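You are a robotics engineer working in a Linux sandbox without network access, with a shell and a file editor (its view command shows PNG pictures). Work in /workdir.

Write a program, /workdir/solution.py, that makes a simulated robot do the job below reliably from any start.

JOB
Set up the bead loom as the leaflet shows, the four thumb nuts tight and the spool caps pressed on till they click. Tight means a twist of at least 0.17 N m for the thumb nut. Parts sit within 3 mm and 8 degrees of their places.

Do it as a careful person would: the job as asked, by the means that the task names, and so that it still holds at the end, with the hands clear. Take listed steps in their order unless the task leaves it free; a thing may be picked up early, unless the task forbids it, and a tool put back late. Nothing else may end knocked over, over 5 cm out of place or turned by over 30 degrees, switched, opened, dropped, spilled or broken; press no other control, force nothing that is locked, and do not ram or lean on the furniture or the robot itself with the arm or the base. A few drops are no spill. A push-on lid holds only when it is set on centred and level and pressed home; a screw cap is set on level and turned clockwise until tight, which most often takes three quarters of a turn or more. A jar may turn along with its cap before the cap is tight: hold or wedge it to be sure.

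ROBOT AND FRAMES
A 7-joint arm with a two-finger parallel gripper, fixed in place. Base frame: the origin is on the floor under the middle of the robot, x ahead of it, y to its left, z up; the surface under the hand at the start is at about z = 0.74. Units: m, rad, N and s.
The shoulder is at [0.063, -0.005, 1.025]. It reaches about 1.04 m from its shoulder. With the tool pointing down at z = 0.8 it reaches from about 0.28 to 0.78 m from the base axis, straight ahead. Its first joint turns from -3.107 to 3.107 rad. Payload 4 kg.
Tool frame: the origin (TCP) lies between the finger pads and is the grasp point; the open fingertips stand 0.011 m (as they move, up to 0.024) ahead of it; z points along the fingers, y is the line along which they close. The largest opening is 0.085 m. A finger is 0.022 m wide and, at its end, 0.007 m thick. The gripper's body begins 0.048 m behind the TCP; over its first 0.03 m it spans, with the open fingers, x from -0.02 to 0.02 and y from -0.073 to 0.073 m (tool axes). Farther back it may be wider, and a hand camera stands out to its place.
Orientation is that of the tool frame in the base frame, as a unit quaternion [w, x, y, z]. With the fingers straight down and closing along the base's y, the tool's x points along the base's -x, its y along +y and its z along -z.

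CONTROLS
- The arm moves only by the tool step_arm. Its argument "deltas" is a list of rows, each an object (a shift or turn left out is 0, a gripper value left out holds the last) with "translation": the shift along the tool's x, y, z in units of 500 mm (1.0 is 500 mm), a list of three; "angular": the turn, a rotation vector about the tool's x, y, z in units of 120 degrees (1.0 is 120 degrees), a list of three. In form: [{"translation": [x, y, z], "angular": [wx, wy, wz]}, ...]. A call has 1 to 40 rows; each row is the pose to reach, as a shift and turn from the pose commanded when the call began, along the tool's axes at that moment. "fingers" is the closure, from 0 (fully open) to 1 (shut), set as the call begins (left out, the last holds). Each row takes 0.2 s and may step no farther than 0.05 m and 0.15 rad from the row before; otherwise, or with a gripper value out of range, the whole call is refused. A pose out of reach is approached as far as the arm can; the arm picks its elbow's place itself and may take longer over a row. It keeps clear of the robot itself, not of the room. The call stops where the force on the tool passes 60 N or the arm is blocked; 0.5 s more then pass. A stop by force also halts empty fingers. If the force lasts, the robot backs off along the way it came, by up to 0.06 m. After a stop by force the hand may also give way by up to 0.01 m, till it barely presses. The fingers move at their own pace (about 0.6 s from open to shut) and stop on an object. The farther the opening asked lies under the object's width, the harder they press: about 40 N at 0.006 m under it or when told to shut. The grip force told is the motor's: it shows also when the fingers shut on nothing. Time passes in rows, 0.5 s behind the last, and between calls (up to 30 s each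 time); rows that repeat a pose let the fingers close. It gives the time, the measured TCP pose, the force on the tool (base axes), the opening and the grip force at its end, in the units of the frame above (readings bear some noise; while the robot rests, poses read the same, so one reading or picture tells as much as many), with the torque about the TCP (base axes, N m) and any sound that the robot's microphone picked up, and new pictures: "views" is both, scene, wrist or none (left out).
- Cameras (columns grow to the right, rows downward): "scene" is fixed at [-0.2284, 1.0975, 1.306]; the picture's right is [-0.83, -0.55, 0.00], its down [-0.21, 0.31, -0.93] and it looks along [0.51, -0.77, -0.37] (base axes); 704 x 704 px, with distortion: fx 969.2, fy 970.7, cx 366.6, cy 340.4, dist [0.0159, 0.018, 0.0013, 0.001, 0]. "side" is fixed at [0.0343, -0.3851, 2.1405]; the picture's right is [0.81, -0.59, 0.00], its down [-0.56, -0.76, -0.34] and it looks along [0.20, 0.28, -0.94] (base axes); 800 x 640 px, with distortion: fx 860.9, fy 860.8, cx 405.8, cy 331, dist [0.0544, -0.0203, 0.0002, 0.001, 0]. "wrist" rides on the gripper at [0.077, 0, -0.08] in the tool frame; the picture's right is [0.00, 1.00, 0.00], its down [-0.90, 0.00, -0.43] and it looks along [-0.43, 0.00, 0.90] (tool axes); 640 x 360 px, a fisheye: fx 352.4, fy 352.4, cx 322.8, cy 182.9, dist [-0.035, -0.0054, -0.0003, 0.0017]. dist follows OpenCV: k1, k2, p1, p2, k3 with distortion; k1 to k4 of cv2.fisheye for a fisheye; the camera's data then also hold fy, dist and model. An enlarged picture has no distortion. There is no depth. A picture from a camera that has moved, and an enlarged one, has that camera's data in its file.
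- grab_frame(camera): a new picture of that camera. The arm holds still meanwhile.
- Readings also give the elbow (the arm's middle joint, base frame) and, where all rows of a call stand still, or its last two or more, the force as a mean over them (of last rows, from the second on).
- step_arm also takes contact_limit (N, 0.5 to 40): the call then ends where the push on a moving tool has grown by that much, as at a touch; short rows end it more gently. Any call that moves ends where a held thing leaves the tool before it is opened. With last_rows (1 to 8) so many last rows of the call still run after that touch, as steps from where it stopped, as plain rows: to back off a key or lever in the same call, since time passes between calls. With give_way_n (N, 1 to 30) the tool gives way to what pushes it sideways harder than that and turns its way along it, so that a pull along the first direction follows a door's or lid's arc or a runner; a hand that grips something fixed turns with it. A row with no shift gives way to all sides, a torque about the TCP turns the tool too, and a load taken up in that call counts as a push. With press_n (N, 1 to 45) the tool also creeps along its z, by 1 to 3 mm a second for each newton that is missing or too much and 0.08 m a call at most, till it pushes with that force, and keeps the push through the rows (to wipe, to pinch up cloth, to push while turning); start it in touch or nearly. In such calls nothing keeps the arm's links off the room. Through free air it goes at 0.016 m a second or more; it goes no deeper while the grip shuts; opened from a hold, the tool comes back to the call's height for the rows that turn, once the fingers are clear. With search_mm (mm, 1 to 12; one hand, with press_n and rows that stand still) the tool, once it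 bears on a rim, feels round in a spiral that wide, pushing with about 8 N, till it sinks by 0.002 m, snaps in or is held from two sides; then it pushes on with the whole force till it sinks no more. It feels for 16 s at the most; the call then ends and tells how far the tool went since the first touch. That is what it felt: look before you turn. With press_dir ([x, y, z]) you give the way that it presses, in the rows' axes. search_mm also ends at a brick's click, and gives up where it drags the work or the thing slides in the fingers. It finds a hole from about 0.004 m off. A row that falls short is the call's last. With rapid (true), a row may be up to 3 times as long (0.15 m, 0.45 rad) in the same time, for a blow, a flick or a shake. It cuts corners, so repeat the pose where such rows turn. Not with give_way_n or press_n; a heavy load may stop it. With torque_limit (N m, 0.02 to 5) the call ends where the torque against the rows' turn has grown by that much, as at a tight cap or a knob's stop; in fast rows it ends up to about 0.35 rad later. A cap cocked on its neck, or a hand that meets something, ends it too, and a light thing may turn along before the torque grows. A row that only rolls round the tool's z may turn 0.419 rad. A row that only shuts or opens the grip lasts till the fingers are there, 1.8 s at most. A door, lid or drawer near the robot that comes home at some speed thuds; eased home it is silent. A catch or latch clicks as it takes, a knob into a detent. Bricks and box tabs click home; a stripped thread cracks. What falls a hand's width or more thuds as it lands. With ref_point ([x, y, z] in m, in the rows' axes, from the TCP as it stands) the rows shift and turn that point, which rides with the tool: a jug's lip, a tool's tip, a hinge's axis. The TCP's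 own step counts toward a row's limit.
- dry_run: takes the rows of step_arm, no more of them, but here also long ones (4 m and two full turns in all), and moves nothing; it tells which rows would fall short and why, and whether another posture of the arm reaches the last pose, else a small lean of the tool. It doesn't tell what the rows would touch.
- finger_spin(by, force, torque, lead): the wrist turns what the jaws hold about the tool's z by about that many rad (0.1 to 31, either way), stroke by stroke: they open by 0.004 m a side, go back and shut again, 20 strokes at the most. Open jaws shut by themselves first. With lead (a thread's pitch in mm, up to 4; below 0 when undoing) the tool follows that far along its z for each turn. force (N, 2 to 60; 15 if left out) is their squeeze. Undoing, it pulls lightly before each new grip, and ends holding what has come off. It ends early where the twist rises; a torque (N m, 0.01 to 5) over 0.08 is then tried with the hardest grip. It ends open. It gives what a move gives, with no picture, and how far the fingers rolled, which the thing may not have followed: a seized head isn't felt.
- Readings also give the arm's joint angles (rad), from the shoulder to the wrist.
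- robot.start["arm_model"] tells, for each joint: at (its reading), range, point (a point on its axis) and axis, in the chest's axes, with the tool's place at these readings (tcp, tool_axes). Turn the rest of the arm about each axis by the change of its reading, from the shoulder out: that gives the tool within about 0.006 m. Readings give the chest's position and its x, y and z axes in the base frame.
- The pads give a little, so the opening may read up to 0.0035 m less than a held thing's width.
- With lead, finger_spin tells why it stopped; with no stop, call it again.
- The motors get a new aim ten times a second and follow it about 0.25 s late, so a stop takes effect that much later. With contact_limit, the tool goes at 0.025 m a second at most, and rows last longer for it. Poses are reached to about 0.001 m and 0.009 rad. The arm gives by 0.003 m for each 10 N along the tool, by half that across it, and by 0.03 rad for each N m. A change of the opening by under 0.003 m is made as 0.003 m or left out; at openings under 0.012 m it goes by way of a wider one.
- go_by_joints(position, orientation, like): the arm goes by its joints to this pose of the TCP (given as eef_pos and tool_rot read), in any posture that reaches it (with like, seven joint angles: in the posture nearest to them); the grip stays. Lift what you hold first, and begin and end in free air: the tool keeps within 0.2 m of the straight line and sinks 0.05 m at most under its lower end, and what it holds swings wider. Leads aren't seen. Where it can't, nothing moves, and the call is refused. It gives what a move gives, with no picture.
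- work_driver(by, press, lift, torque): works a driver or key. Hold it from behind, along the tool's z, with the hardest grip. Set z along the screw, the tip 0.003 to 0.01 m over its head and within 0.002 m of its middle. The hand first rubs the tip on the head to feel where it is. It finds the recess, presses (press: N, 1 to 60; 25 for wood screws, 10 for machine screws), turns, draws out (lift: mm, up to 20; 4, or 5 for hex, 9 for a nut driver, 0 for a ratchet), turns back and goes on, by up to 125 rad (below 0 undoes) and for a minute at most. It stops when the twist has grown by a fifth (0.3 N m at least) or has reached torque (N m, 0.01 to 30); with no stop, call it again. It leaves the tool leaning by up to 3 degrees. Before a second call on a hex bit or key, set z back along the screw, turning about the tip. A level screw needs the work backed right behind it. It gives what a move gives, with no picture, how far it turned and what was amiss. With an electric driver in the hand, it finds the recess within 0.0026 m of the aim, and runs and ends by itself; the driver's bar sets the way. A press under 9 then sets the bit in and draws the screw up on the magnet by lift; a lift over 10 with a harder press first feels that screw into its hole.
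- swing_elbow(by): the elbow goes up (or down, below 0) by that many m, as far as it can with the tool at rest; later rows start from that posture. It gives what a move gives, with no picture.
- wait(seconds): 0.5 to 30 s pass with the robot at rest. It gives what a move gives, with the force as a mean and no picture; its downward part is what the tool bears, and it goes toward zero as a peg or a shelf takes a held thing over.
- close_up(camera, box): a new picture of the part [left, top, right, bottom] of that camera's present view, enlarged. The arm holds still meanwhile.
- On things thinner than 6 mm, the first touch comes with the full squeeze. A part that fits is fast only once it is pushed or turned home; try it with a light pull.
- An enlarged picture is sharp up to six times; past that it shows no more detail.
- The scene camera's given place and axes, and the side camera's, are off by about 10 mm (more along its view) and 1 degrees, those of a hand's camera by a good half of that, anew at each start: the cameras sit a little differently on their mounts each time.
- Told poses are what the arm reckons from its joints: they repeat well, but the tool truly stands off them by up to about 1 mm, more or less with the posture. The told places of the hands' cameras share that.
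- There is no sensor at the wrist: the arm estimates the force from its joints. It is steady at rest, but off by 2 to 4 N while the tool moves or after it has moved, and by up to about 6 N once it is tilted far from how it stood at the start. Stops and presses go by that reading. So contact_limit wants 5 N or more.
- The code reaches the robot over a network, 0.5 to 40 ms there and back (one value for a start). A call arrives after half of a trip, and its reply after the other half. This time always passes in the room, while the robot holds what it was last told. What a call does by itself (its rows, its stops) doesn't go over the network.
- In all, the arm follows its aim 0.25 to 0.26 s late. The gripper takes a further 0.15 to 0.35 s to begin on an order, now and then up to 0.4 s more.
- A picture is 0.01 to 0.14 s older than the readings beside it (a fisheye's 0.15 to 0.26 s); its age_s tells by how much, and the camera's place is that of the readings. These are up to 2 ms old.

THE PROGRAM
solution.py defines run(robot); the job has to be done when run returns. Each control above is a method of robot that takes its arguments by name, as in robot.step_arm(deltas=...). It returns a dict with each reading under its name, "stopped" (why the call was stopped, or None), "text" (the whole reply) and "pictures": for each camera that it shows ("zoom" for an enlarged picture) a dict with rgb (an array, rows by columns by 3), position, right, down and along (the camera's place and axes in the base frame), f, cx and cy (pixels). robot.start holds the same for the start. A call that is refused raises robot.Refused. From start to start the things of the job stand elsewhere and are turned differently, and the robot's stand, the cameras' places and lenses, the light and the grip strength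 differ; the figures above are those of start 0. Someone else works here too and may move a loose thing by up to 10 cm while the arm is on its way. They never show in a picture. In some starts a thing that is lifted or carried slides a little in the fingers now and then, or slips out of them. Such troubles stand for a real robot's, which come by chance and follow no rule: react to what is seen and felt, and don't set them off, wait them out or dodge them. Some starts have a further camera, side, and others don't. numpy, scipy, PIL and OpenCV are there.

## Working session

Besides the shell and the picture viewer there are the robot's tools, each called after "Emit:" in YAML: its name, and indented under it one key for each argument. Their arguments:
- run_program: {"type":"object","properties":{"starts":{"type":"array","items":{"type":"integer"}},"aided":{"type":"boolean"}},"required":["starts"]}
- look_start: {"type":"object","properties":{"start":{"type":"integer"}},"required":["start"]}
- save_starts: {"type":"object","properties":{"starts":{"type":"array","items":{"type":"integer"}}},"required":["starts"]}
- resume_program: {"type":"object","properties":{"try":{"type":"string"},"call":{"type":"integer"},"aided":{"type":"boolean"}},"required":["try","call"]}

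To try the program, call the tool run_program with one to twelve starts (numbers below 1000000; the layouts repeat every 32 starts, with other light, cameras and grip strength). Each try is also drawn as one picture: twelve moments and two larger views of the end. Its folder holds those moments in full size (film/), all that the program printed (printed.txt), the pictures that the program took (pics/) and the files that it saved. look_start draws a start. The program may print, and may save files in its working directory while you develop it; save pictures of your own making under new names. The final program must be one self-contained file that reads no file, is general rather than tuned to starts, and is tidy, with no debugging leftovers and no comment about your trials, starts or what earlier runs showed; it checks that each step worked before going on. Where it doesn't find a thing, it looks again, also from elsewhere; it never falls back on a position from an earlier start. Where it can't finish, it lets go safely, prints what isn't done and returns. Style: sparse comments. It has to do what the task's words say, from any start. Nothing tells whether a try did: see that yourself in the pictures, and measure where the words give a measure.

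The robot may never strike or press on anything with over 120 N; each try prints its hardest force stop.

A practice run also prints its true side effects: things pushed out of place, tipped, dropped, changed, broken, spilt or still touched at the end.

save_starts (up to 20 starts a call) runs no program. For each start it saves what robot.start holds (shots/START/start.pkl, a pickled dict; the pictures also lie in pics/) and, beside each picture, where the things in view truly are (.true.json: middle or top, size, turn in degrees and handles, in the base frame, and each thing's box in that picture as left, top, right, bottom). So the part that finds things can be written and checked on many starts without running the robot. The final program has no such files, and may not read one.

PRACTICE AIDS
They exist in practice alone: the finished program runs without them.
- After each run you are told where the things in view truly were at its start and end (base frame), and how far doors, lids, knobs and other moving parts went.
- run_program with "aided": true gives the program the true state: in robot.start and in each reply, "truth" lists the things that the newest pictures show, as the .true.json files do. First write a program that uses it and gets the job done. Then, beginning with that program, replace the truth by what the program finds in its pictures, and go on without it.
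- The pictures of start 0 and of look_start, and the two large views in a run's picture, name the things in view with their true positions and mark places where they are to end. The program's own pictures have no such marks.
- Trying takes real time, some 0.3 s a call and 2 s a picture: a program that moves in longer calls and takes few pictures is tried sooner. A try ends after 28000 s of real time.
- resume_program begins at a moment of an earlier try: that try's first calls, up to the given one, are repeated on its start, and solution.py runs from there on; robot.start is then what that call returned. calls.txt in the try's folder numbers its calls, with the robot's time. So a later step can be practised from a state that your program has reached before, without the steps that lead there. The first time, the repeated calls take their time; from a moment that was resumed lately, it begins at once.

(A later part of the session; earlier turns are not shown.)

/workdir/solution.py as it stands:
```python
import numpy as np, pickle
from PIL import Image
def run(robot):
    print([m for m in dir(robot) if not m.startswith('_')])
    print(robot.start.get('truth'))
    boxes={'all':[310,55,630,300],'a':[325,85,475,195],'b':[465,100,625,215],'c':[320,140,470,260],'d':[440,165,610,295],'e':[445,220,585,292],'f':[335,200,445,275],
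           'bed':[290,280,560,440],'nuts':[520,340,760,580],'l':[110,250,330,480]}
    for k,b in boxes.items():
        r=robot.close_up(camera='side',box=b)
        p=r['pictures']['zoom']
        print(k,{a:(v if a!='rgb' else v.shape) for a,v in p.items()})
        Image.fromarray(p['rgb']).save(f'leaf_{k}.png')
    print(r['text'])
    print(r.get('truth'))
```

View /tmp/v.png

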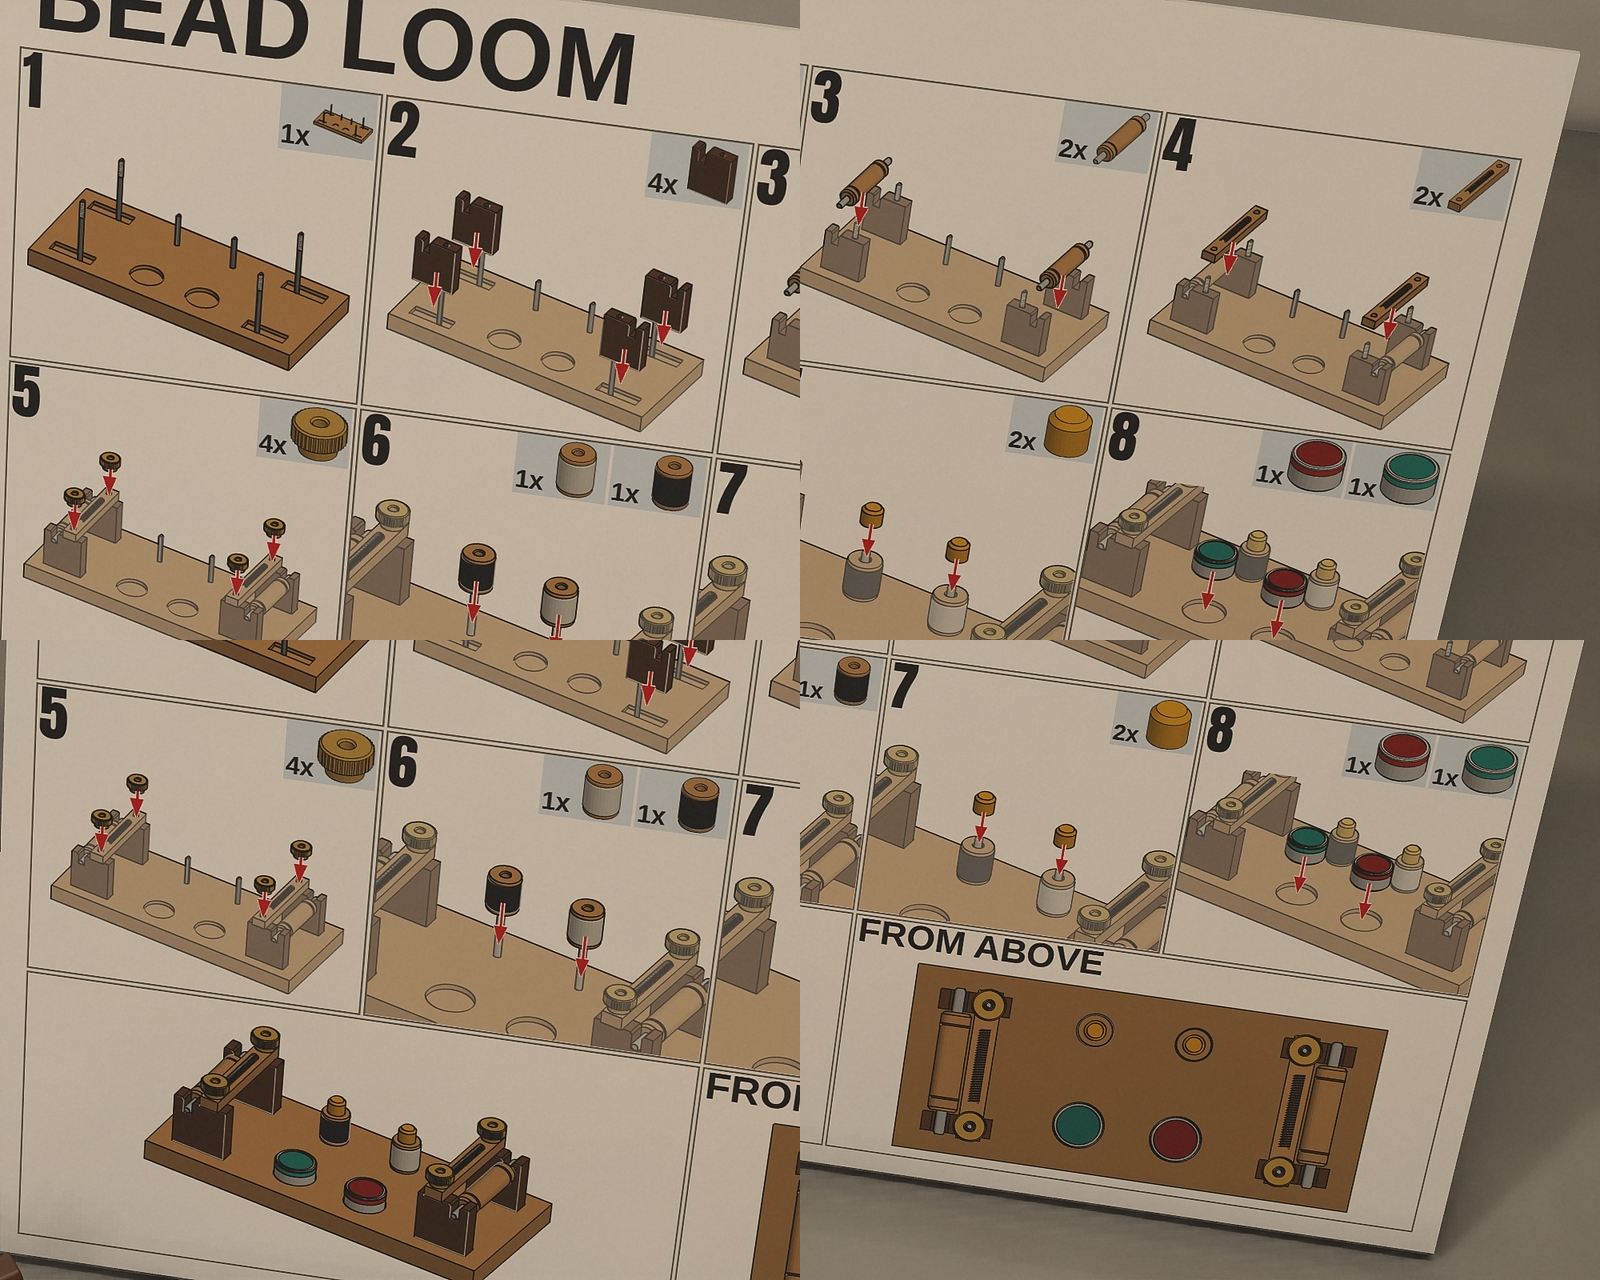

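View /tmp/v2.png

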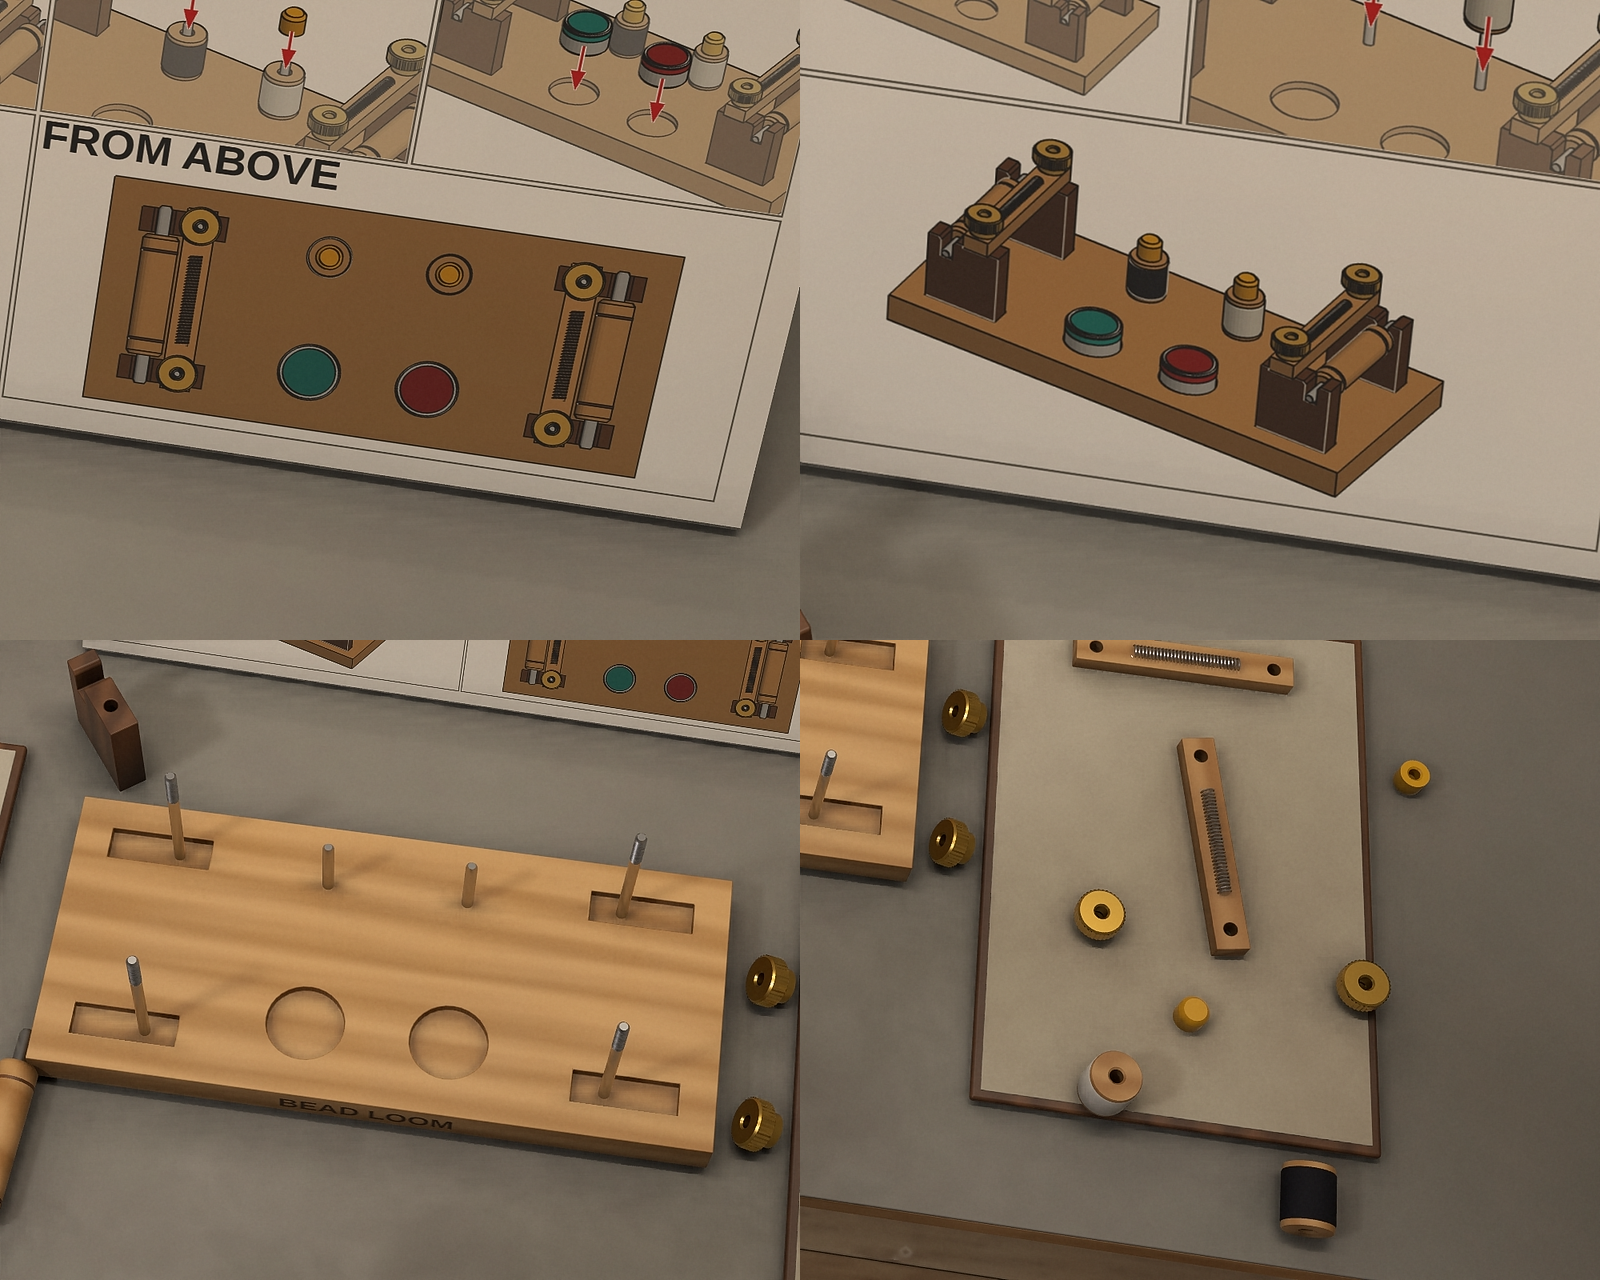

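```bash
mkdir -p /workdir/dev && cd /workdir && cat > dev/base0.py <<'E'
import numpy as np, time, pickle
from scipy.spatial.transform import Rotation as Rot
def q2R(q): return Rot.from_quat([q[1],q[2],q[3],q[0]]).as_matrix()
def R2q(R):
    q=Rot.from_matrix(R).as_quat(); return [float(q[3]),float(q[0]),float(q[1]),float(q[2])]
def rv(v): return Rot.from_rotvec(v).as_matrix()
def logR(R): return Rot.from_matrix(R).as_rotvec()
DOWN=np.diag([-1.,1,-1])
def down(yaw,pitch=0): return rv([0,0,yaw])@DOWN@rv([0,pitch,0])
class A:
    def __init__(s,robot): s.r=robot; s.last=robot.start; s.log=[]
    def upd(s,r):
        if 'eef_pos' in r: s.last=r
        return r
    @property
    def p(s): return np.array(s.last['eef_pos'])
    @property
    def R(s): return q2R(s.last['tool_rot'])
    def move(s,p,R=None,step=.045,astep=.14,hold=0,**kw):
        p=np.array(p,float); R=s.R if R is None else R
        d=s.R.T@(p-s.p); w=logR(s.R.T@R)
        n=max(1,int(np.ceil(max(np.linalg.norm(d)/step,np.linalg.norm(w)/astep))))
        rows=[dict(translation=(d*min(k,n)/n/.5).tolist(),angular=(w*min(k,n)/n/np.radians(120)).tolist()) for k in range(1,n+1+hold)]
        t=time.time()
        r=s.upd(s.r.step_arm(deltas=rows,**kw))
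        print('move',n,'err',np.round((s.p-p)*1e3,2),np.round(logR(R.T@s.R)*1e3,1),'F',r['contact_force'],'T',r['wrist_torque'],'open',r['opening'],r['finger_force'],r['stopped'],'t',r['t'],'rt %.2f'%(time.time()-t))
        return r
    def zoom(s,box,cam='wrist'):
        t=time.time(); r=s.r.close_up(camera=cam,box=[float(b) for b in box]); print('zoom rt %.2f'%(time.time()-t),r['text']); return r['pictures']['zoom']
    def frame(s,cam='wrist'):
        t=time.time(); r=s.r.grab_frame(camera=cam); print('frame rt %.2f'%(time.time()-t)); return r['pictures'][cam]
E
cat dev/base0.py > solution.py; cat >> solution.py <<'E'
def run(robot):
    a=A(robot)
    r=a.move([.5,.08,1.0],down(0),views='wrist')
    print(r['text']); print(r.keys()); print([t['name'] for t in r.get('truth',[])])
    a.move([.5,.08,1.0],down(0))
    a.move([.5,.08,1.0],down(0))
    r=a.move([.55,.08,.95],down(0),views='wrist')
    a.zoom([200,100,440,235])
    a.zoom([0,0,640,360])
    a.zoom([0,0,320,180])
    a.zoom([220,260,420,360])
    r=a.move([.55,-.25,.90],down(0),views='wrist')
    print([t['name'] for t in r.get('truth',[])])
    r=a.move([.55,-.25,.90],down(0),views='both',fingers=1,hold=5)
    print(r['text'])
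    a.zoom([200,200,440,360])
    t=time.time()
    r=a.upd(robot.go_by_joints(position=[.5,.35,.95],orientation=R2q(down(1.5))))
    print(r['text'],time.time()-t)
    a.frame()
    r=robot.dry_run(deltas=[dict(translation=[0,0,.1]),dict(translation=[-1,0,.1])])
    print(r)
    r=a.move([.5,.1,.95],down(0),views='both',fingers=0)
    a.frame('side')
E
```

```text
(no output)
```

Emit:
run_program:
  starts: [4]
  aided: true

```text
start 4: the program ran to its end; ended at 30 s after 16 calls; force stops 0; side effects: none; picture: runs/004_start4/film.png
truly, at the start (base frame, m): loom bed middle [0.64, 0.08, 0.791], turned -90.0 degrees; loom cheek middle [0.568, 0.482, 0.779], turned 175.0 degrees; loom cheek middle [0.758, 0.246, 0.77], turned 37.0 degrees; loom cheek middle [0.653, 0.487, 0.779], turned 7.0 degrees; loom cheek middle [0.842, 0.353, 0.77], turned -160.0 degrees; warp roller middle [0.525, 0.258, 0.751], turned 87.0 degrees; spring bridge middle [0.715, -0.235, 0.757], turned 180.0 degrees; black thread spool middle [0.422, -0.3, 0.753], turned -92.0 degrees; teal seed bead tin middle [0.484, 0.345, 0.76], turned 90.0 degrees; warp roller middle [0.543, 0.39, 0.76], turned 180.0 degrees; spring bridge middle [0.606, -0.252, 0.757], turned 99.0 degrees; white thread spool middle [0.463, -0.197, 0.765], turned -54.0 degrees; red seed bead tin middle [0.47, 0.449, 0.76], turned 68.0 degrees; thumb nut middle [0.587, -0.113, 0.751], turned -66.0 degrees; thumb nut middle [0.555, -0.191, 0.757], turned -72.0 degrees; thumb nut middle [0.666, -0.115, 0.751], turned 38.0 degrees
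truly, at the end (base frame, m): loom bed middle [0.64, 0.08, 0.791], turned -90.0 degrees; loom cheek middle [0.568, 0.482, 0.779], turned 175.0 degrees; loom cheek middle [0.758, 0.246, 0.77], turned 37.0 degrees; loom cheek middle [0.653, 0.487, 0.779], turned 7.0 degrees; loom cheek middle [0.842, 0.353, 0.77], turned -160.0 degrees; warp roller middle [0.525, 0.258, 0.751], turned 87.0 degrees; spring bridge middle [0.715, -0.235, 0.757], turned 180.0 degrees; black thread spool middle [0.422, -0.3, 0.753], turned -92.0 degrees; teal seed bead tin middle [0.484, 0.345, 0.76], turned 90.0 degrees; warp roller middle [0.543, 0.39, 0.76], turned 180.0 degrees; spring bridge middle [0.606, -0.252, 0.757], turned 99.0 degrees; white thread spool middle [0.463, -0.197, 0.765], turned -54.0 degrees; red seed bead tin middle [0.47, 0.449, 0.76], turned 68.0 degrees; thumb nut middle [0.587, -0.113, 0.751], turned -66.0 degrees; thumb nut middle [0.555, -0.191, 0.757], turned -72.0 degrees; thumb nut middle [0.666, -0.115, 0.751], turned 38.0 degrees
re reaches the last pose from here)', 'truth': [{'name': 'loom bed', 'centre': [0.64, 0.08, 0.791], 'size': [0.34, 0.15, 0.102], 'yaw': -90.0, 'tilt': 0, 'foot_top_z': [0.74, 0.842]}, {'name': 'loom cheek', 'centre': [0.568, 0.482, 0.779], 'size': [0.052, 0.016, 0.06], 'yaw': 175.0, 'tilt': 0, 'foot_top_z': [0.749, 0.809]}, {'name': 'loom cheek', 'centre': [0.758, 0.246, 0.77], 'size': [0.052, 0.016, 0.06], 'yaw': 37.0, 'tilt': 0, 'foot_top_z': [0.74, 0.8]}, {'name': 'loom cheek', 'centre': [0.653, 0.487, 0.779], 'size': [0.052, 0.016, 0.06], 'yaw': 7.0, 'tilt': 0, 'foot_top_z': [0.749, 0.809]}, {'name': 'loom cheek', 'centre': [0.842, 0.353, 0.77], 'size': [0.052, 0.016, 0.06], 'yaw': -160.0, 'tilt': 0, 'foot_top_z': [0.74, 0.8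]}, {'name': 'warp roller', 'centre': [0.525, 0.258, 0.751], 'size': [0.022, 0.12, 0.022], 'yaw': 87.0, 'tilt': 153, 'foot_top_z': [0.736, 0.766]}, {'name': 'spring bridge', 'centre': [0.715, -0.235, 0.757], 'size': [0.018, 0.122, 0.016], 'yaw': 180.0, 'tilt': 0, 'foot_top_z': [0.749, 0.765]}, {'name': 'black thread spool', 'centre': [0.422, -0.3, 0.753], 'size': [0.026, 0.026, 0.032], 'yaw': -92.0, 'tilt': 90, 'foot_top_z': [0.737, 0.768]}, {'name': 'teal seed bead tin', 'centre': [0.484, 0.345, 0.76], 'size': [0.038, 0.038, 0.022], 'yaw': 90.0, 'tilt': 0, 'foot_top_z': [0.749, 0.771]}, {'name': 'warp roller', 'centre': [0.543, 0.39, 0.76], 'size': [0.022, 0.12, 0.022], 'yaw': 180.0, 'tilt': 4, 'foot_top_z': [0.748, 0.772]}, {'name': 'spring bridge', 'centre': [0.606, -0.252, 0.757], 'size': [0.018, 0.122, 0.016], 'yaw': 99.0, 'tilt': 0, 'foot_top_z': [0.749, 0.765]}, {'name': 'white thread spool', 'centre': [0.463, -0.197, 0.765], 'size': [0.026, 0.026, 0.032], 'yaw': -54.0, 'tilt': 0, 'foot_top_z': [0.749, 0.781]}, {'name': 'red seed bead tin', 'centre': [0.47, 0.449, 0.76], 'size': [0.038, 0.038, 0.022], 'yaw': 68.0, 'tilt': 0, 'foot_top_z': [0.749, 0.771]}, {'name': 'thumb nut', 'centre': [0.587, -0.113, 0.751], 'size': [0.025, 0.025, 0.016], 'yaw': -66.0, 'tilt': 64, 'foot_top_z': [0.735, 0.768]}, {'name': 'thumb nut', 'centre': [0.555, -0.191, 0.757], 'size': [0.025, 0.025, 0.016], 'yaw': -72.0, 'tilt': 0, 'foot_top_z': [0.749, 0.765]}, {'name': 'thumb nut', 'centre': [0.666, -0.115, 0.751], 'size': [0.025, 0.025, 0.016], 'yaw': 38.0, 'tilt': 64, 'foot_top_z': [0.732, 0.771]}], 'pictures': {}}
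move 11 err [-1.3 -1.  -1.9] [-8. -2. 12.] F [-2.3, -2.5, 0.1] T [0.4, -0.29, 0.12] open 0.0851 0.0 None t 30.3 rt 3.17
frame rt 0.89
```

```bash
cd /workdir && cut -c1-420 runs/004_start4/printed.txt; ls runs/004_start4/pics | grep png | tr '\n' ' '; cat runs/004_start4/pics/00[3-6]*.json
```

```text
move 8 err [0.  0.7 0.1] [0. 0. 0.] F [-0.8, 0.0, -0.5] T [0.04, -0.05, 0.21] open 0.0851 0.1 None t 2.9 rt 2.64
t: 2.9
eef_pos: [0.5, 0.0807, 1.0001]
tool_rot: [0.0, 0.0, 1.0, 0.0]
contact_force: [-0.8, 0.0, -0.5]
wrist_torque: [0.04, -0.05, 0.21]
opening: 0.0851
finger_force: 0.1
joint angles: [0.286, 0.368, 0.152, 1.555, -0.058, 1.223, 3.018]
elbow: [0.2081, 0.038, 1.4172]
joints allow a turn about the tool's z of: [6.283, -0.175]
chest position: [0.0001, 0.0, 1.0247]
chest axes: [[1.0, 0.0, 0.0], [0.0, 1.0, 0.0], [0.0, 0.0, 1.0]]
dict_keys(['stopped', 'text', 't', 'eef_pos', 'tool_rot', 'contact_force', 'wrist_torque', 'opening', 'finger_force', 'joint angles', 'elbow', "joints allow a turn about the tool's z of", 'chest position', 'chest axes', 'truth', 'pictures'])
['loom bed', 'loom cheek', 'loom cheek', 'loom cheek', 'loom cheek', 'warp roller', 'spring bridge', 'black thread spool', 'teal seed bead tin', 'warp roller', 'spring bridge', 'white thread spool', 'red seed bead tin', 'thumb nut', 'thumb nut', 'thumb nut']
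move 1 err [-0.7 -0.4  0.3] [0. 0. 0.] F [-1.7, -0.5, -0.6] T [0.07, -0.23, 0.14] open 0.0851 0.0 None t 4.4 rt 0.80
move 1 err [ 0.4 -0.3 -0.8] [0. 0. 0.] F [-1.1, -0.7, 0.6] T [0.15, -0.16, 0.16] open 0.0851 0.0 None t 5.1 rt 0.46
move 2 err [ 0.7  0.  -0.1] [0. 4. 0.] F [-0.9, -0.2, -0.6] T [-0.02, -0.13, 0.15] open 0.0851 0.2 None t 6.1 rt 1.58
zoom rt 0.64 2.50 times; it has an f, cx and cy of its own
zoom rt 0.71 0.54 times; it has an f, cx and cy of its own
zoom rt 0.62 1.05 times; it has an f, cx and cy of its own
zoom rt 0.63 2.79 times; it has an f, cx and cy of its own
move 8 err [0.4 1.7 1.6] [0. 0. 0.] F [-1.4, -1.3, 0.8] T [0.21, -0.26, 0.15] open 0.0851 0.0 None t 9.1 rt 2.38
['loom bed', 'loom cheek', 'loom cheek', 'loom cheek', 'loom cheek', 'warp roller', 'spring bridge', 'black thread spool', 'teal seed bead tin', 'warp roller', 'spring bridge', 'white thread spool', 'red seed bead tin', 'thumb nut', 'thumb nut', 'thumb nut']
move 1 err [-0.8 -1.7 -1.1] [0. 0. 0.] F [-2.3, -1.6, -0.6] T [0.33, -0.22, 0.11] open 0.0 16.7 None t 11.6 rt 3.14
t: 11.6
eef_pos: [0.5492, -0.2517, 0.8989]
tool_rot: [0.0, 0.0, 1.0, 0.0]
contact_force: [-2.3, -1.6, -0.6]
mean force: [-1.44, 0.35, -0.06]
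wrist_torque: [0.33, -0.22, 0.11]
opening: 0.0
finger_force: 16.7
joint angles: [-0.963, 0.934, -1.044, 1.316, 0.798, 1.328, 3.065]
elbow: [0.244, -0.2801, 1.279]
joints allow a turn about the tool's z of: [6.283, 0.0]
chest position: [0.0001, 0.0, 1.0247]
chest axes: [[1.0, 0.0, 0.0], [0.0, 1.0, 0.0], [0.0, 0.0, 1.0]]
zoom rt 0.77 2.29 times; it has an f, cx and cy of its own
t: 27.5
eef_pos: [0.4999, 0.3507, 0.9502]
tool_rot: [-0.002, -0.684, 0.73, -0.002]
contact_force: [-0.9, -0.3, -0.4]
wrist_torque: [0.05, -0.12, 0.05]
opening: 0.0
finger_force: 16.9
joint angles: [0.805, 0.679, 0.255, 1.203, -0.162, 1.283, -2.194]
elbow: [0.2481, 0.187, 1.3509]
chest position: [0.0001, 0.0, 1.0247]
chest axes: [[1.0, 0.0, 0.0], [0.0, 1.0, 0.0], [0.0, 0.0, 1.0]] 11.162259817123413
frame rt 1.19
{'stopped': None, 'text': 'would fall short: row 2 (row 2: joint 4 at its end (1 is at the shoulder); short by 0.3 m and 0.0 rad; no clear posture reaches the last pose from here)', 'would fall short': 'row 2 (row 2: joint 4 at its end (1 is at the shoulder); short by 0.3 m and 0.0 rad; no clear posture reaches the last pose from here)', 'truth': [{'name': 'loom bed', 'centre': [0.64, 0.08, 0.791], 'size': [0.34, 0.1
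move 11 err [-1.3 -1.  -1.9] [-8. -2. 12.] F [-2.3, -2.5, 0.1] T [0.4, -0.29, 0.12] open 0.0851 0.0 None t 30.3 rt 3.17
frame rt 0.89
000_scene.png 000_side.png 000_wrist.png 001_wrist.png 005_wrist.png 006_zoom.png 007_zoom.png 008_zoom.png 009_zoom.png 010_wrist.png 011_scene.png 011_wrist.png 012_zoom.png 015_wrist.png 017_scene.png 017_wrist.png 018_side.png {"position": [0.4729, 0.0799, 1.0295], "right": [-0.0006, 1.0, 0.0011], "down": [0.9042, 0.0001, 0.4271], "along": [0.4271, 0.0012, -0.9042], "f": 352.4, "cx": 322.8, "cy": 182.9, "fy": 352.4, "dist": [-0.035, -0.0054, -0.0003, 0.0017], "model": "fisheye", "age_s": 0.233}{"position": [0.4729, 0.0798, 1.0294], "right": [-0.0003, 1.0, 0.001], "down": [0.9043, -0.0002, 0.427], "along": [0.427, 0.001, -0.9043], "f": 879.4, "cx": 327.9, "cy": 361.9, "age_s": 0.207}
```

```bash
cd /workdir/runs/004_start4/pics && cat > /workdir/dev/tile.py <<'E'
import sys,cv2,numpy as np
def tile(ims,cols,out,scale=1):
    h=max(i.shape[0] for i in ims); w=max(i.shape[1] for i in ims)
    rows=(len(ims)+cols-1)//cols
    c=np.zeros((rows*h,cols*w,3),np.uint8)
    for k,i in enumerate(ims): c[k//cols*h:k//cols*h+i.shape[0],k%cols*w:k%cols*w+i.shape[1]]=i
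    if scale!=1: c=cv2.resize(c,None,fx=scale,fy=scale,interpolation=cv2.INTER_AREA)
    cv2.imwrite(out,c)
if __name__=='__main__':
    tile([cv2.imread(f) for f in sys.argv[3:]],int(sys.argv[1]),'/tmp/v.png',float(sys.argv[2]))
E
python3 /workdir/dev/tile.py 2 1 005_wrist.png 006_zoom.png 007_zoom.png 009_zoom.png 011_wrist.png 012_zoom.png 015_wrist.png 010_wrist.png; cat 007_zoom.json 009_zoom.json; python3 -c "
import cv2
for f in ['006','007','009','012']: print(cv2.imread(f+'_zoom.png').shape)"
```

```text
{"position": [0.4729, 0.0797, 1.0294], "right": [0.0, 1.0, 0.001], "down": [0.9041, -0.0004, 0.4274], "along": [0.4274, 0.0009, -0.9041], "f": 188.7, "cx": 326.8, "cy": 324.2, "age_s": 0.224}{"position": [0.4727, 0.0797, 1.0294], "right": [0.0, 1.0, 0.0011], "down": [0.9038, -0.0005, 0.4279], "along": [0.4279, 0.001, -0.9038], "f": 983.9, "cx": 329.5, "cy": -73.6, "age_s": 0.204}(640, 640, 3)
(640, 640, 3)
(640, 640, 3)
(640, 640, 3)
```

View /tmp/v.png

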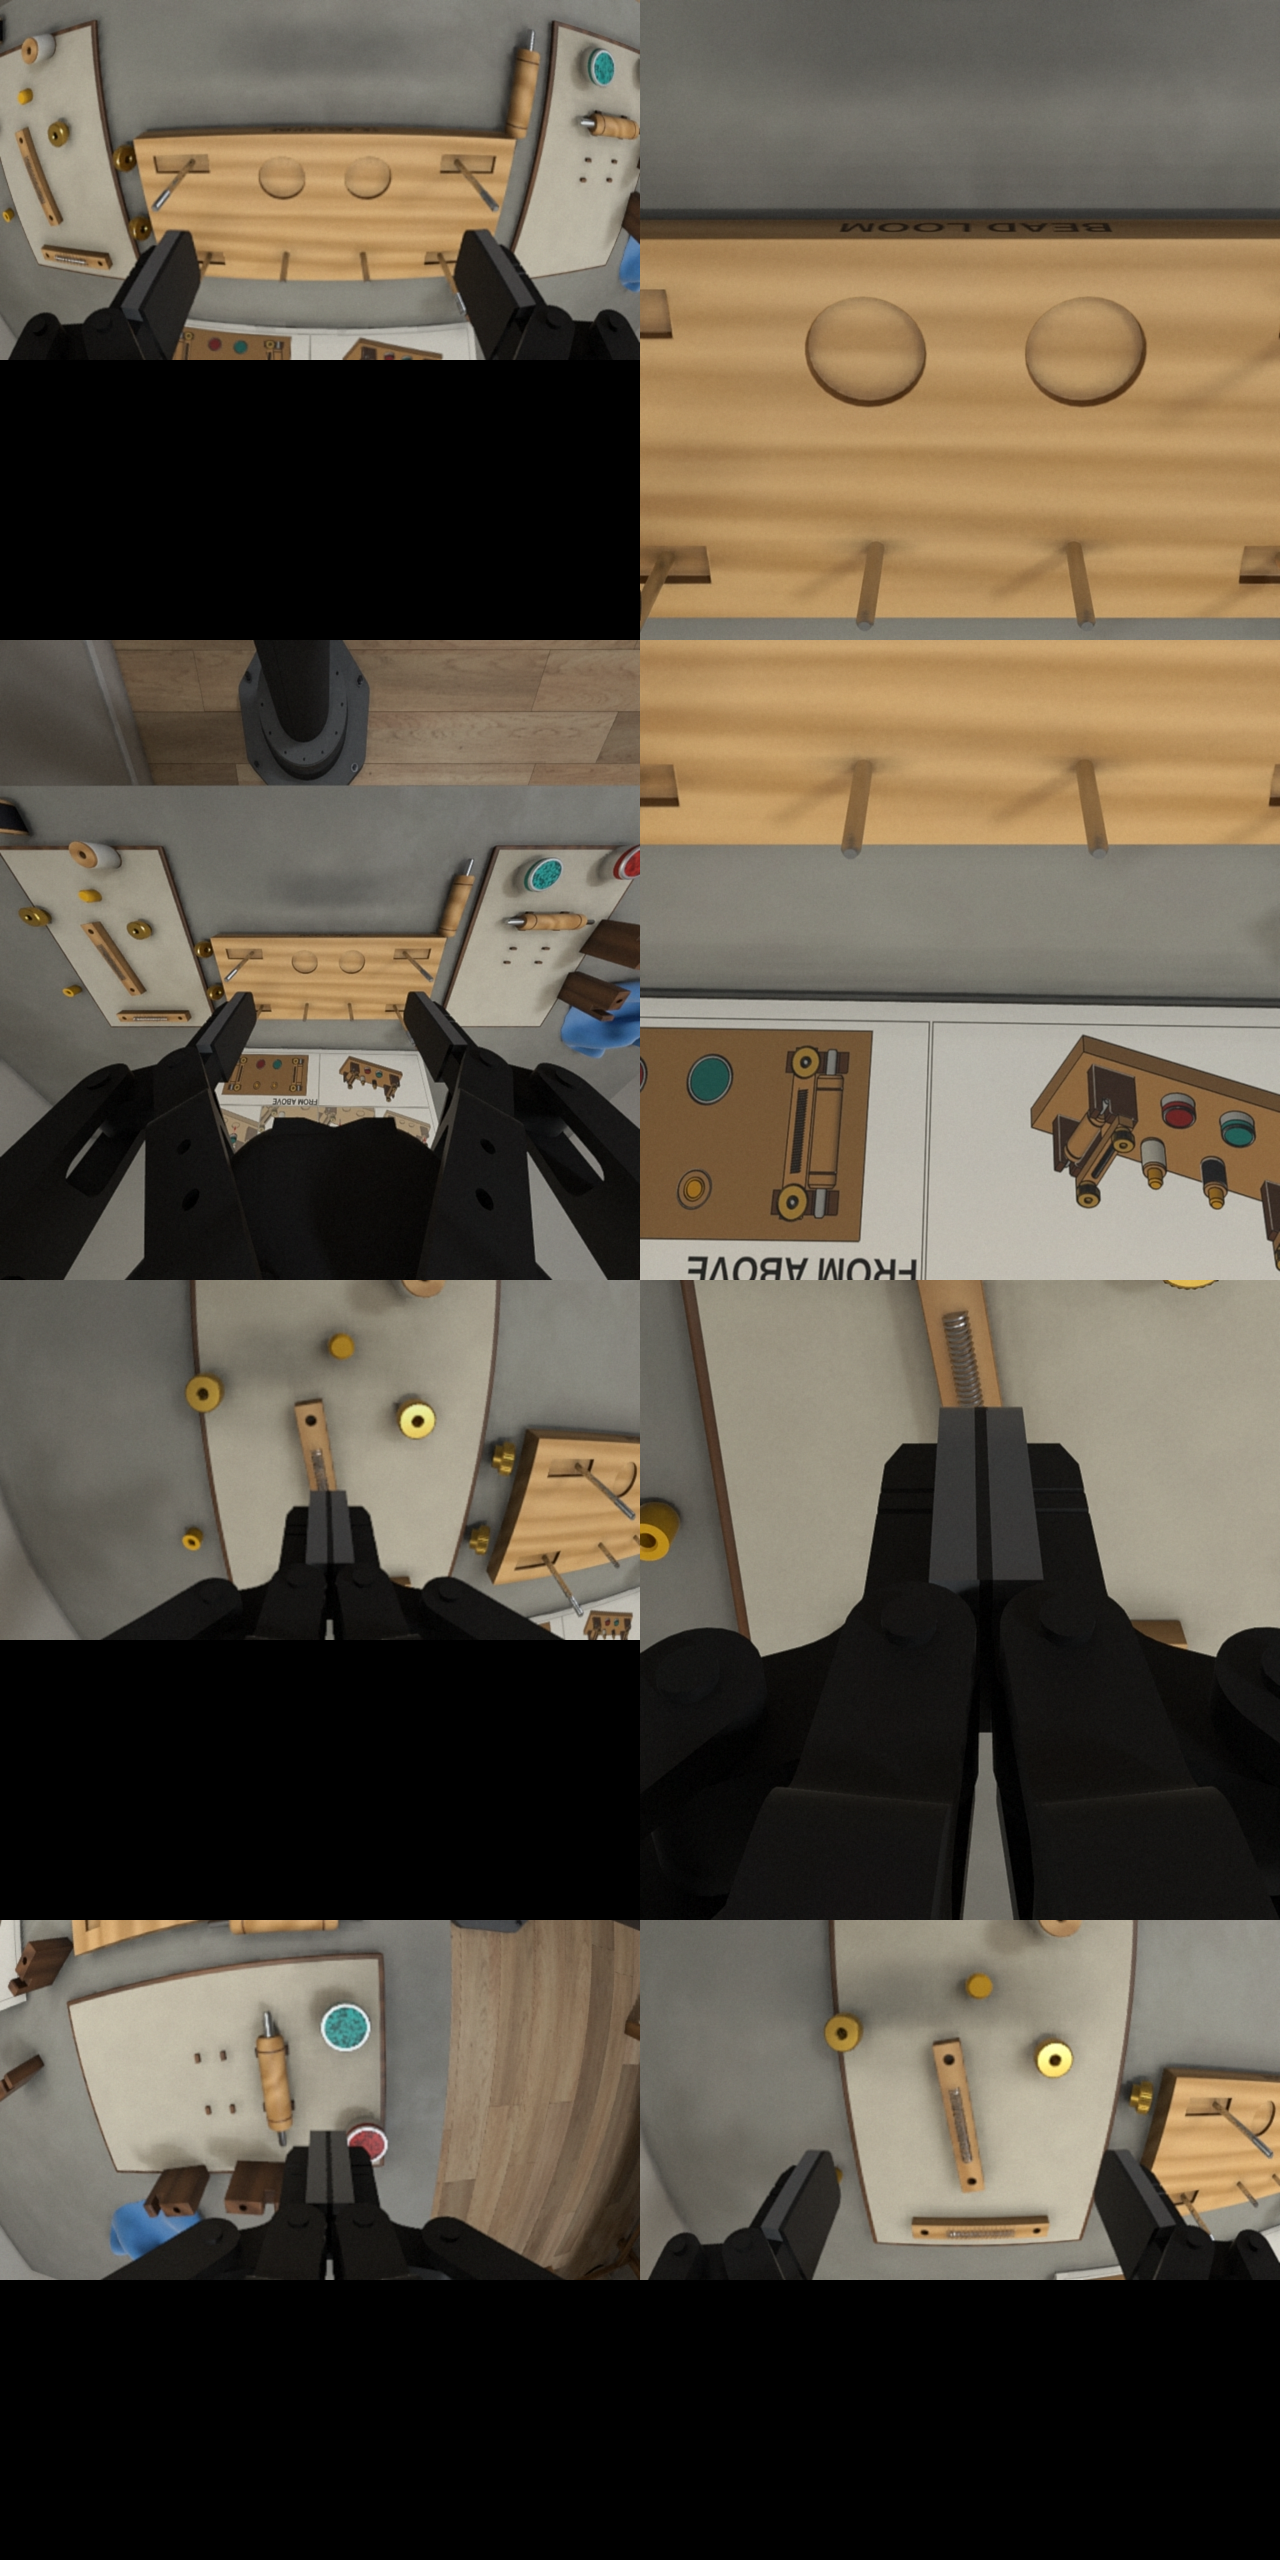

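```bash
cd /workdir && cat > dev/base1.py <<'E'
import numpy as np, time, pickle
from scipy.spatial.transform import Rotation as Rot
def q2R(q): return Rot.from_quat([q[1],q[2],q[3],q[0]]).as_matrix()
def R2q(R):
    q=Rot.from_matrix(R).as_quat(); return [float(q[3]),float(q[0]),float(q[1]),float(q[2])]
def rv(v): return Rot.from_rotvec(v).as_matrix()
def logR(R): return Rot.from_matrix(R).as_rotvec()
DOWN=np.diag([-1.,1,-1])
def down(yaw,pitch=0): return rv([0,0,yaw])@DOWN@rv([0,pitch,0])
def wrap(a): return (a+np.pi)%(2*np.pi)-np.pi
def coords(p,R):
    az=np.arctan2(p[1],p[0]-.06); L=rv([0,0,-az])@R
    z=-L[:,2]; ax=np.cross([0,0,1],z); n=np.linalg.norm(ax)
    t=ax/max(n,1e-9)*np.arctan2(n,z[2]); x=(rv(-t)@L)[:,0]
    return np.array([np.hypot(p[0]-.06,p[1]),az,p[2],t[0],t[1],np.arctan2(x[1],x[0])])
def pose(c):
    return np.array([.06+c[0]*np.cos(c[1]),c[0]*np.sin(c[1]),c[2]]), rv([0,0,c[1]])@rv([c[3],c[4],0])@down(c[5]+np.pi)
CAMP=np.array([.077,0,-.08]); CAMR=np.array([[0,1,0],[-.9030,0,-.4297],[-.4297,0,.9030]]).T
class A:
    def __init__(s,robot):
        s.r=robot; s.last=robot.start; s.cp=s.p; s.cR=s.R; s.shots=[]; s.quiet=False
    def upd(s,r):
        if 'eef_pos' in r: s.last=r
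        return r
    @property
    def p(s): return np.array(s.last['eef_pos'])
    @property
    def R(s): return q2R(s.last['tool_rot'])
    def rep(s,tag):
        r=s.last
        if not s.quiet: print(tag,'err',np.round((s.p-s.cp)*1e3,2),np.round(logR(s.cR.T@s.R)*1e3,0),'F',r['contact_force'],'open',r['opening'],r['finger_force'],r['stopped'],'t',r['t'],'q',r['joint angles'])
    def path(s,poses,**kw):
        for k in range(0,len(poses),40):
            ch=poses[k:k+40]
            rows=[dict(translation=(s.cR.T@(p-s.cp)/.5).tolist(),angular=(logR(s.cR.T@R)/np.radians(120)).tolist()) for p,R in ch]
            r=s.upd(s.r.step_arm(deltas=rows,**kw)); s.cp,s.cR=ch[-1]
            s.rep('path%d'%len(ch))
            if r['stopped']: s.cp,s.cR=s.p,s.R; print(r['text']); break
        return r
    def go(s,p,R,hold=0,**kw):
        a=coords(s.cp,s.cR); b=coords(np.array(p,float),R)
        j=s.last['joint angles'][6]; a[5]=j+wrap(a[5]-j)
        n=1
        while True:
            ps=[pose(a+(b-a)*k/n) for k in range(n+1)]
            if all(np.linalg.norm(u[0]-v[0])<.048 and np.linalg.norm(logR(u[1].T@v[1]))<.145 for u,v in zip(ps,ps[1:])): break
            n+=1
        ps=ps[1:]+[ps[-1]]*hold
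        for k in range(0,len(ps),18): r=s.path(ps[k:k+18],**kw)
        return r
    def wait(s,t):
        s.upd(s.r.wait(seconds=t)); s.rep('wait')
    def view(s,target,dist,yaw,tilt,px=(320,130),**kw):
        "camera dist from target, the ray through px leaning by tilt from the vertical"
        d=np.array([(px[0]-322.8)/352,np.tan((px[1]-182.9)/352),1]); d=CAMR@d/np.linalg.norm(d)
        R=down(yaw,np.arctan2(-d[0],d[2])-tilt)
        p=np.array(target)-R@d*dist-R@CAMP
        return s.go(p,R,**kw)
    def aim(s,target,radius,tag=''):
        c=CAMR.T@(s.R.T@(np.array(target)-s.p)-CAMP); th=np.arctan2(np.hypot(c[0],c[1]),c[2]); r=th*(1-.035*th**2-.0054*th**4)
        u=np.array([322.8,182.9])+352.4*r*c[:2]/max(np.hypot(c[0],c[1]),1e-9); h=max(352*radius/np.linalg.norm(c),20)
        return s.zoom([max(u[0]-h,0),max(u[1]-h,0),min(u[0]+h,640),min(u[1]+h,360)],tag=tag)
    def zoom(s,box,cam='wrist',tag=''):
        r=s.r.close_up(camera=cam,box=[float(b) for b in box]); p=r['pictures']['zoom']
        s.shots.append(dict(tag=tag,pic=p,cam=cam,opening=s.last['opening'],eef=s.p,rot=s.R,q=s.last['joint angles'])); return p
    def frame(s,cam='wrist',tag=''):
        r=s.r.grab_frame(camera=cam); p=r['pictures'][cam]
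        s.shots.append(dict(tag=tag,pic=p,cam=cam,opening=s.last['opening'],eef=s.p,rot=s.R,q=s.last['joint angles'])); return p
    def save(s): pickle.dump(s.shots,open('shots.pkl','wb'))
E
cat dev/base1.py > solution.py; cat >> solution.py <<'E'
def run(robot):
    a=A(robot); pi=np.pi
    a.go([.5,.08,1.0],down(pi/2))
    for t in (.5,.5,1,2,4): a.wait(t)
    a.go([.5,.08,.98],down(pi/2))
    for t in (.5,.5,1,2): a.wait(t)
    a.go([.501,.08,.98],down(pi/2))
    for t in (.5,.5,1,2): a.wait(t)
    a.go([.501,.0805,.98],down(pi/2),hold=4)
    for t in (.5,1): a.wait(t)
    bed=np.array([.64,.08,.78])
    for yaw,tilt,dist in [(.4,.3,.36),(1.0,.4,.33),(1.57,.2,.36),(2.4,0,.36),(pi,-.25,.36),(-2.4,0,.36),(-1.57,.2,.36),(-1,.5,.33),(-.2,.7,.33)]:
        a.view(bed,dist,yaw,tilt,hold=3)
        a.aim(bed,.17,'bed')
        for dy in (-.12,0,.12): a.aim(bed+[0,dy,.01],.075,'bedpart')
    parts=dict(cheek=([.568,.482,.779],.05),roller=([.543,.39,.76],.07),tin=([.484,.345,.76],.03),bridge=([.606,-.252,.757],.07),
      nut=([.555,-.191,.757],.022),nut64=([.587,-.113,.751],.022),spool=([.463,-.197,.765],.03),spoolb=([.422,-.3,.753],.03),cap=([.505,-.24,.757],.022),cap180=([.66,-.37,.748],.03))
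    for cen,names in (([.53,.41,.77],['cheek','roller','tin']),([.53,-.24,.76],list(parts)[3:])):
        az=np.arctan2(cen[1],cen[0])
        for yaw,tilt in [(.3,.8),(1.57,.6),(pi,0),(-1.57,.6),(-.3,.2)]:
            a.view(cen,.27,yaw+az,tilt,hold=3)
            for n in names:
                try: a.aim(*parts[n],n)
                except robot.Refused as e: print(n,e)
    a.save()
E
```

```text
(no output)
```

Emit:
run_program:
  starts: [4]

```text
start 4: the program ran to its end; ended at 109 s after 129 calls; force stops 0; side effects: none; picture: runs/005_start4/film.png
truly, at the start (base frame, m): loom bed middle [0.64, 0.08, 0.791], turned -90.0 degrees; loom cheek middle [0.568, 0.482, 0.779], turned 175.0 degrees; loom cheek middle [0.758, 0.246, 0.77], turned 37.0 degrees; loom cheek middle [0.653, 0.487, 0.779], turned 7.0 degrees; loom cheek middle [0.842, 0.353, 0.77], turned -160.0 degrees; warp roller middle [0.525, 0.258, 0.751], turned 87.0 degrees; spring bridge middle [0.715, -0.235, 0.757], turned 180.0 degrees; black thread spool middle [0.422, -0.3, 0.753], turned -92.0 degrees; teal seed bead tin middle [0.484, 0.345, 0.76], turned 90.0 degrees; warp roller middle [0.543, 0.39, 0.76], turned 180.0 degrees; spring bridge middle [0.606, -0.252, 0.757], turned 99.0 degrees; white thread spool middle [0.463, -0.197, 0.765], turned -54.0 degrees; red seed bead tin middle [0.47, 0.449, 0.76], turned 68.0 degrees; thumb nut middle [0.587, -0.113, 0.751], turned -66.0 degrees; thumb nut middle [0.555, -0.191, 0.757], turned -72.0 degrees; thumb nut middle [0.666, -0.115, 0.751], turned 38.0 degrees
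truly, at the end (base frame, m): loom bed middle [0.64, 0.08, 0.791], turned -90.0 degrees; loom cheek middle [0.568, 0.482, 0.779], turned 175.0 degrees; loom cheek middle [0.758, 0.246, 0.77], turned 37.0 degrees; loom cheek middle [0.653, 0.487, 0.779], turned 7.0 degrees; loom cheek middle [0.842, 0.353, 0.77], turned -160.0 degrees; warp roller middle [0.525, 0.258, 0.751], turned 87.0 degrees; spring bridge middle [0.715, -0.235, 0.757], turned 180.0 degrees; black thread spool middle [0.422, -0.3, 0.753], turned -92.0 degrees; teal seed bead tin middle [0.484, 0.345, 0.76], turned 90.0 degrees; warp roller middle [0.543, 0.39, 0.76], turned 180.0 degrees; spring bridge middle [0.606, -0.252, 0.757], turned 99.0 degrees; white thread spool middle [0.463, -0.197, 0.765], turned -54.0 degrees; red seed bead tin middle [0.47, 0.449, 0.76], turned 68.0 degrees; thumb nut middle [0.587, -0.113, 0.751], turned -66.0 degrees; thumb nut middle [0.555, -0.191, 0.757], turned -72.0 degrees; thumb nut middle [0.666, -0.115, 0.751], turned 38.0 degrees
0.1 None t 54.1 q [0.157, 0.698, 0.173, 0.853, -0.206, 1.593, 1.539]
path8 err [ 0.03 -0.23  0.25] [-2.  2.  0.] F [-0.8, 0.5, -1.7] open 0.0851 0.1 None t 56.4 q [0.44, 0.6, 0.168, 1.171, 0.105, 1.323, 1.813]
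path9 err [-0.06  0.05 -0.22] [ 1.  1. -4.] F [-0.4, -0.1, 0.1] open 0.0851 0.1 None t 58.9 q [0.346, 0.251, 0.0, 1.848, 0.318, 0.717, 2.393]
path18 err [-0.43 -0.01 -0.56] [ 2. -1.  5.] F [-0.4, -1.4, -1.1] open 0.0851 0.2 None t 63.3 q [0.77, 0.319, 0.41, 1.904, -0.257, 0.527, 0.234]
path18 err [-0.01  0.32 -0.6 ] [ 4. -0. -1.] F [-0.2, -1.4, -1.0] open 0.0851 0.1 None t 67.4 q [1.129, 0.476, 0.775, 1.939, -1.052, 0.62, -1.716]
path4 err [-0.24 -0.68  0.03] [ 2.  1. -0.] F [0.8, -0.3, -2.2] open 0.0851 0.0 None t 68.7 q [1.141, 0.487, 0.787, 1.937, -1.079, 0.639, -1.841]
path12 err [-0.19 -0.33  0.24] [1. 2. 2.] F [-2.0, -0.1, 0.9] open 0.0851 0.0 None t 71.8 q [0.686, 0.897, 0.539, 0.913, -0.698, 1.543, -1.154]
path15 err [-0.13 -0.1  -0.22] [-2. -2. -1.] F [0.1, -0.4, 1.5] open 0.0851 0.1 None t 75.5 q [0.974, 0.532, 0.382, 1.567, -0.264, 0.794, 0.15]
path15 err [-0.24 -0.92  0.04] [ 0. -3. -2.] F [-0.8, -0.4, 0.0] open 0.0851 0.0 None t 79.1 q [0.981, 0.935, 0.106, 0.761, 0.213, 1.529, 1.302]
path13 err [ 0.21 -0.43  0.45] [-5. -1. -0.] F [-0.2, 1.6, -0.7] open 0.0851 0.1 None t 82.4 q [0.634, 1.0, -0.234, 0.578, 0.159, 1.66, 2.738]
path18 err [ 0.47 -0.59  0.51] [0. 3. 5.] F [-0.9, -1.5, -1.5] open 0.0851 0.0 None t 86.7 q [0.335, 0.614, 0.279, 1.391, -0.316, 1.061, 0.932]
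path18 err [-0.12 -0.4   0.38] [-1. -2.  3.] F [0.4, -1.0, -1.6] open 0.0851 0.1 None t 90.9 q [0.232, 0.461, 0.838, 1.927, -0.876, 0.791, -0.578]
path14 err [0.5  0.16 0.13] [ 2. -2. -2.] F [-0.4, -1.0, -0.8] open 0.0851 0.1 None t 94.2 q [0.099, 0.419, 1.089, 2.208, -1.255, 0.749, -1.396]
path12 err [ 0.13 -0.26 -0.16] [ 2. -5.  0.] F [-1.9, 0.3, -1.7] open 0.0851 0.0 None t 97.4 q [-0.342, 0.771, 0.784, 1.325, -0.778, 1.471, -0.806]
path15 err [ 0.8  -0.11  0.38] [-0. -0.  0.] F [-0.1, -2.5, -1.1] open 0.0851 0.0 None t 101.3 q [-0.07, 0.368, 0.569, 1.908, -0.398, 0.661, 0.438]
cap180 -23.08378269686616 is not a number from 0 to 360
path15 err [ 0.45  0.12 -0.06] [-1. -0. -0.] F [-2.8, 0.7, -0.2] open 0.0851 0.1 None t 105.2 q [-0.028, 0.67, 0.304, 1.349, 0.127, 1.196, 1.37]
nut64 -23.234678740957584 is not a number from 0 to 360
path13 err [ 0.48 -0.39  0.55] [-0. -4.  1.] F [0.7, 0.3, -1.2] open 0.0851 0.0 None t 108.6 q [-0.559, 0.712, -0.136, 1.182, 0.066, 1.34, 2.85]
```

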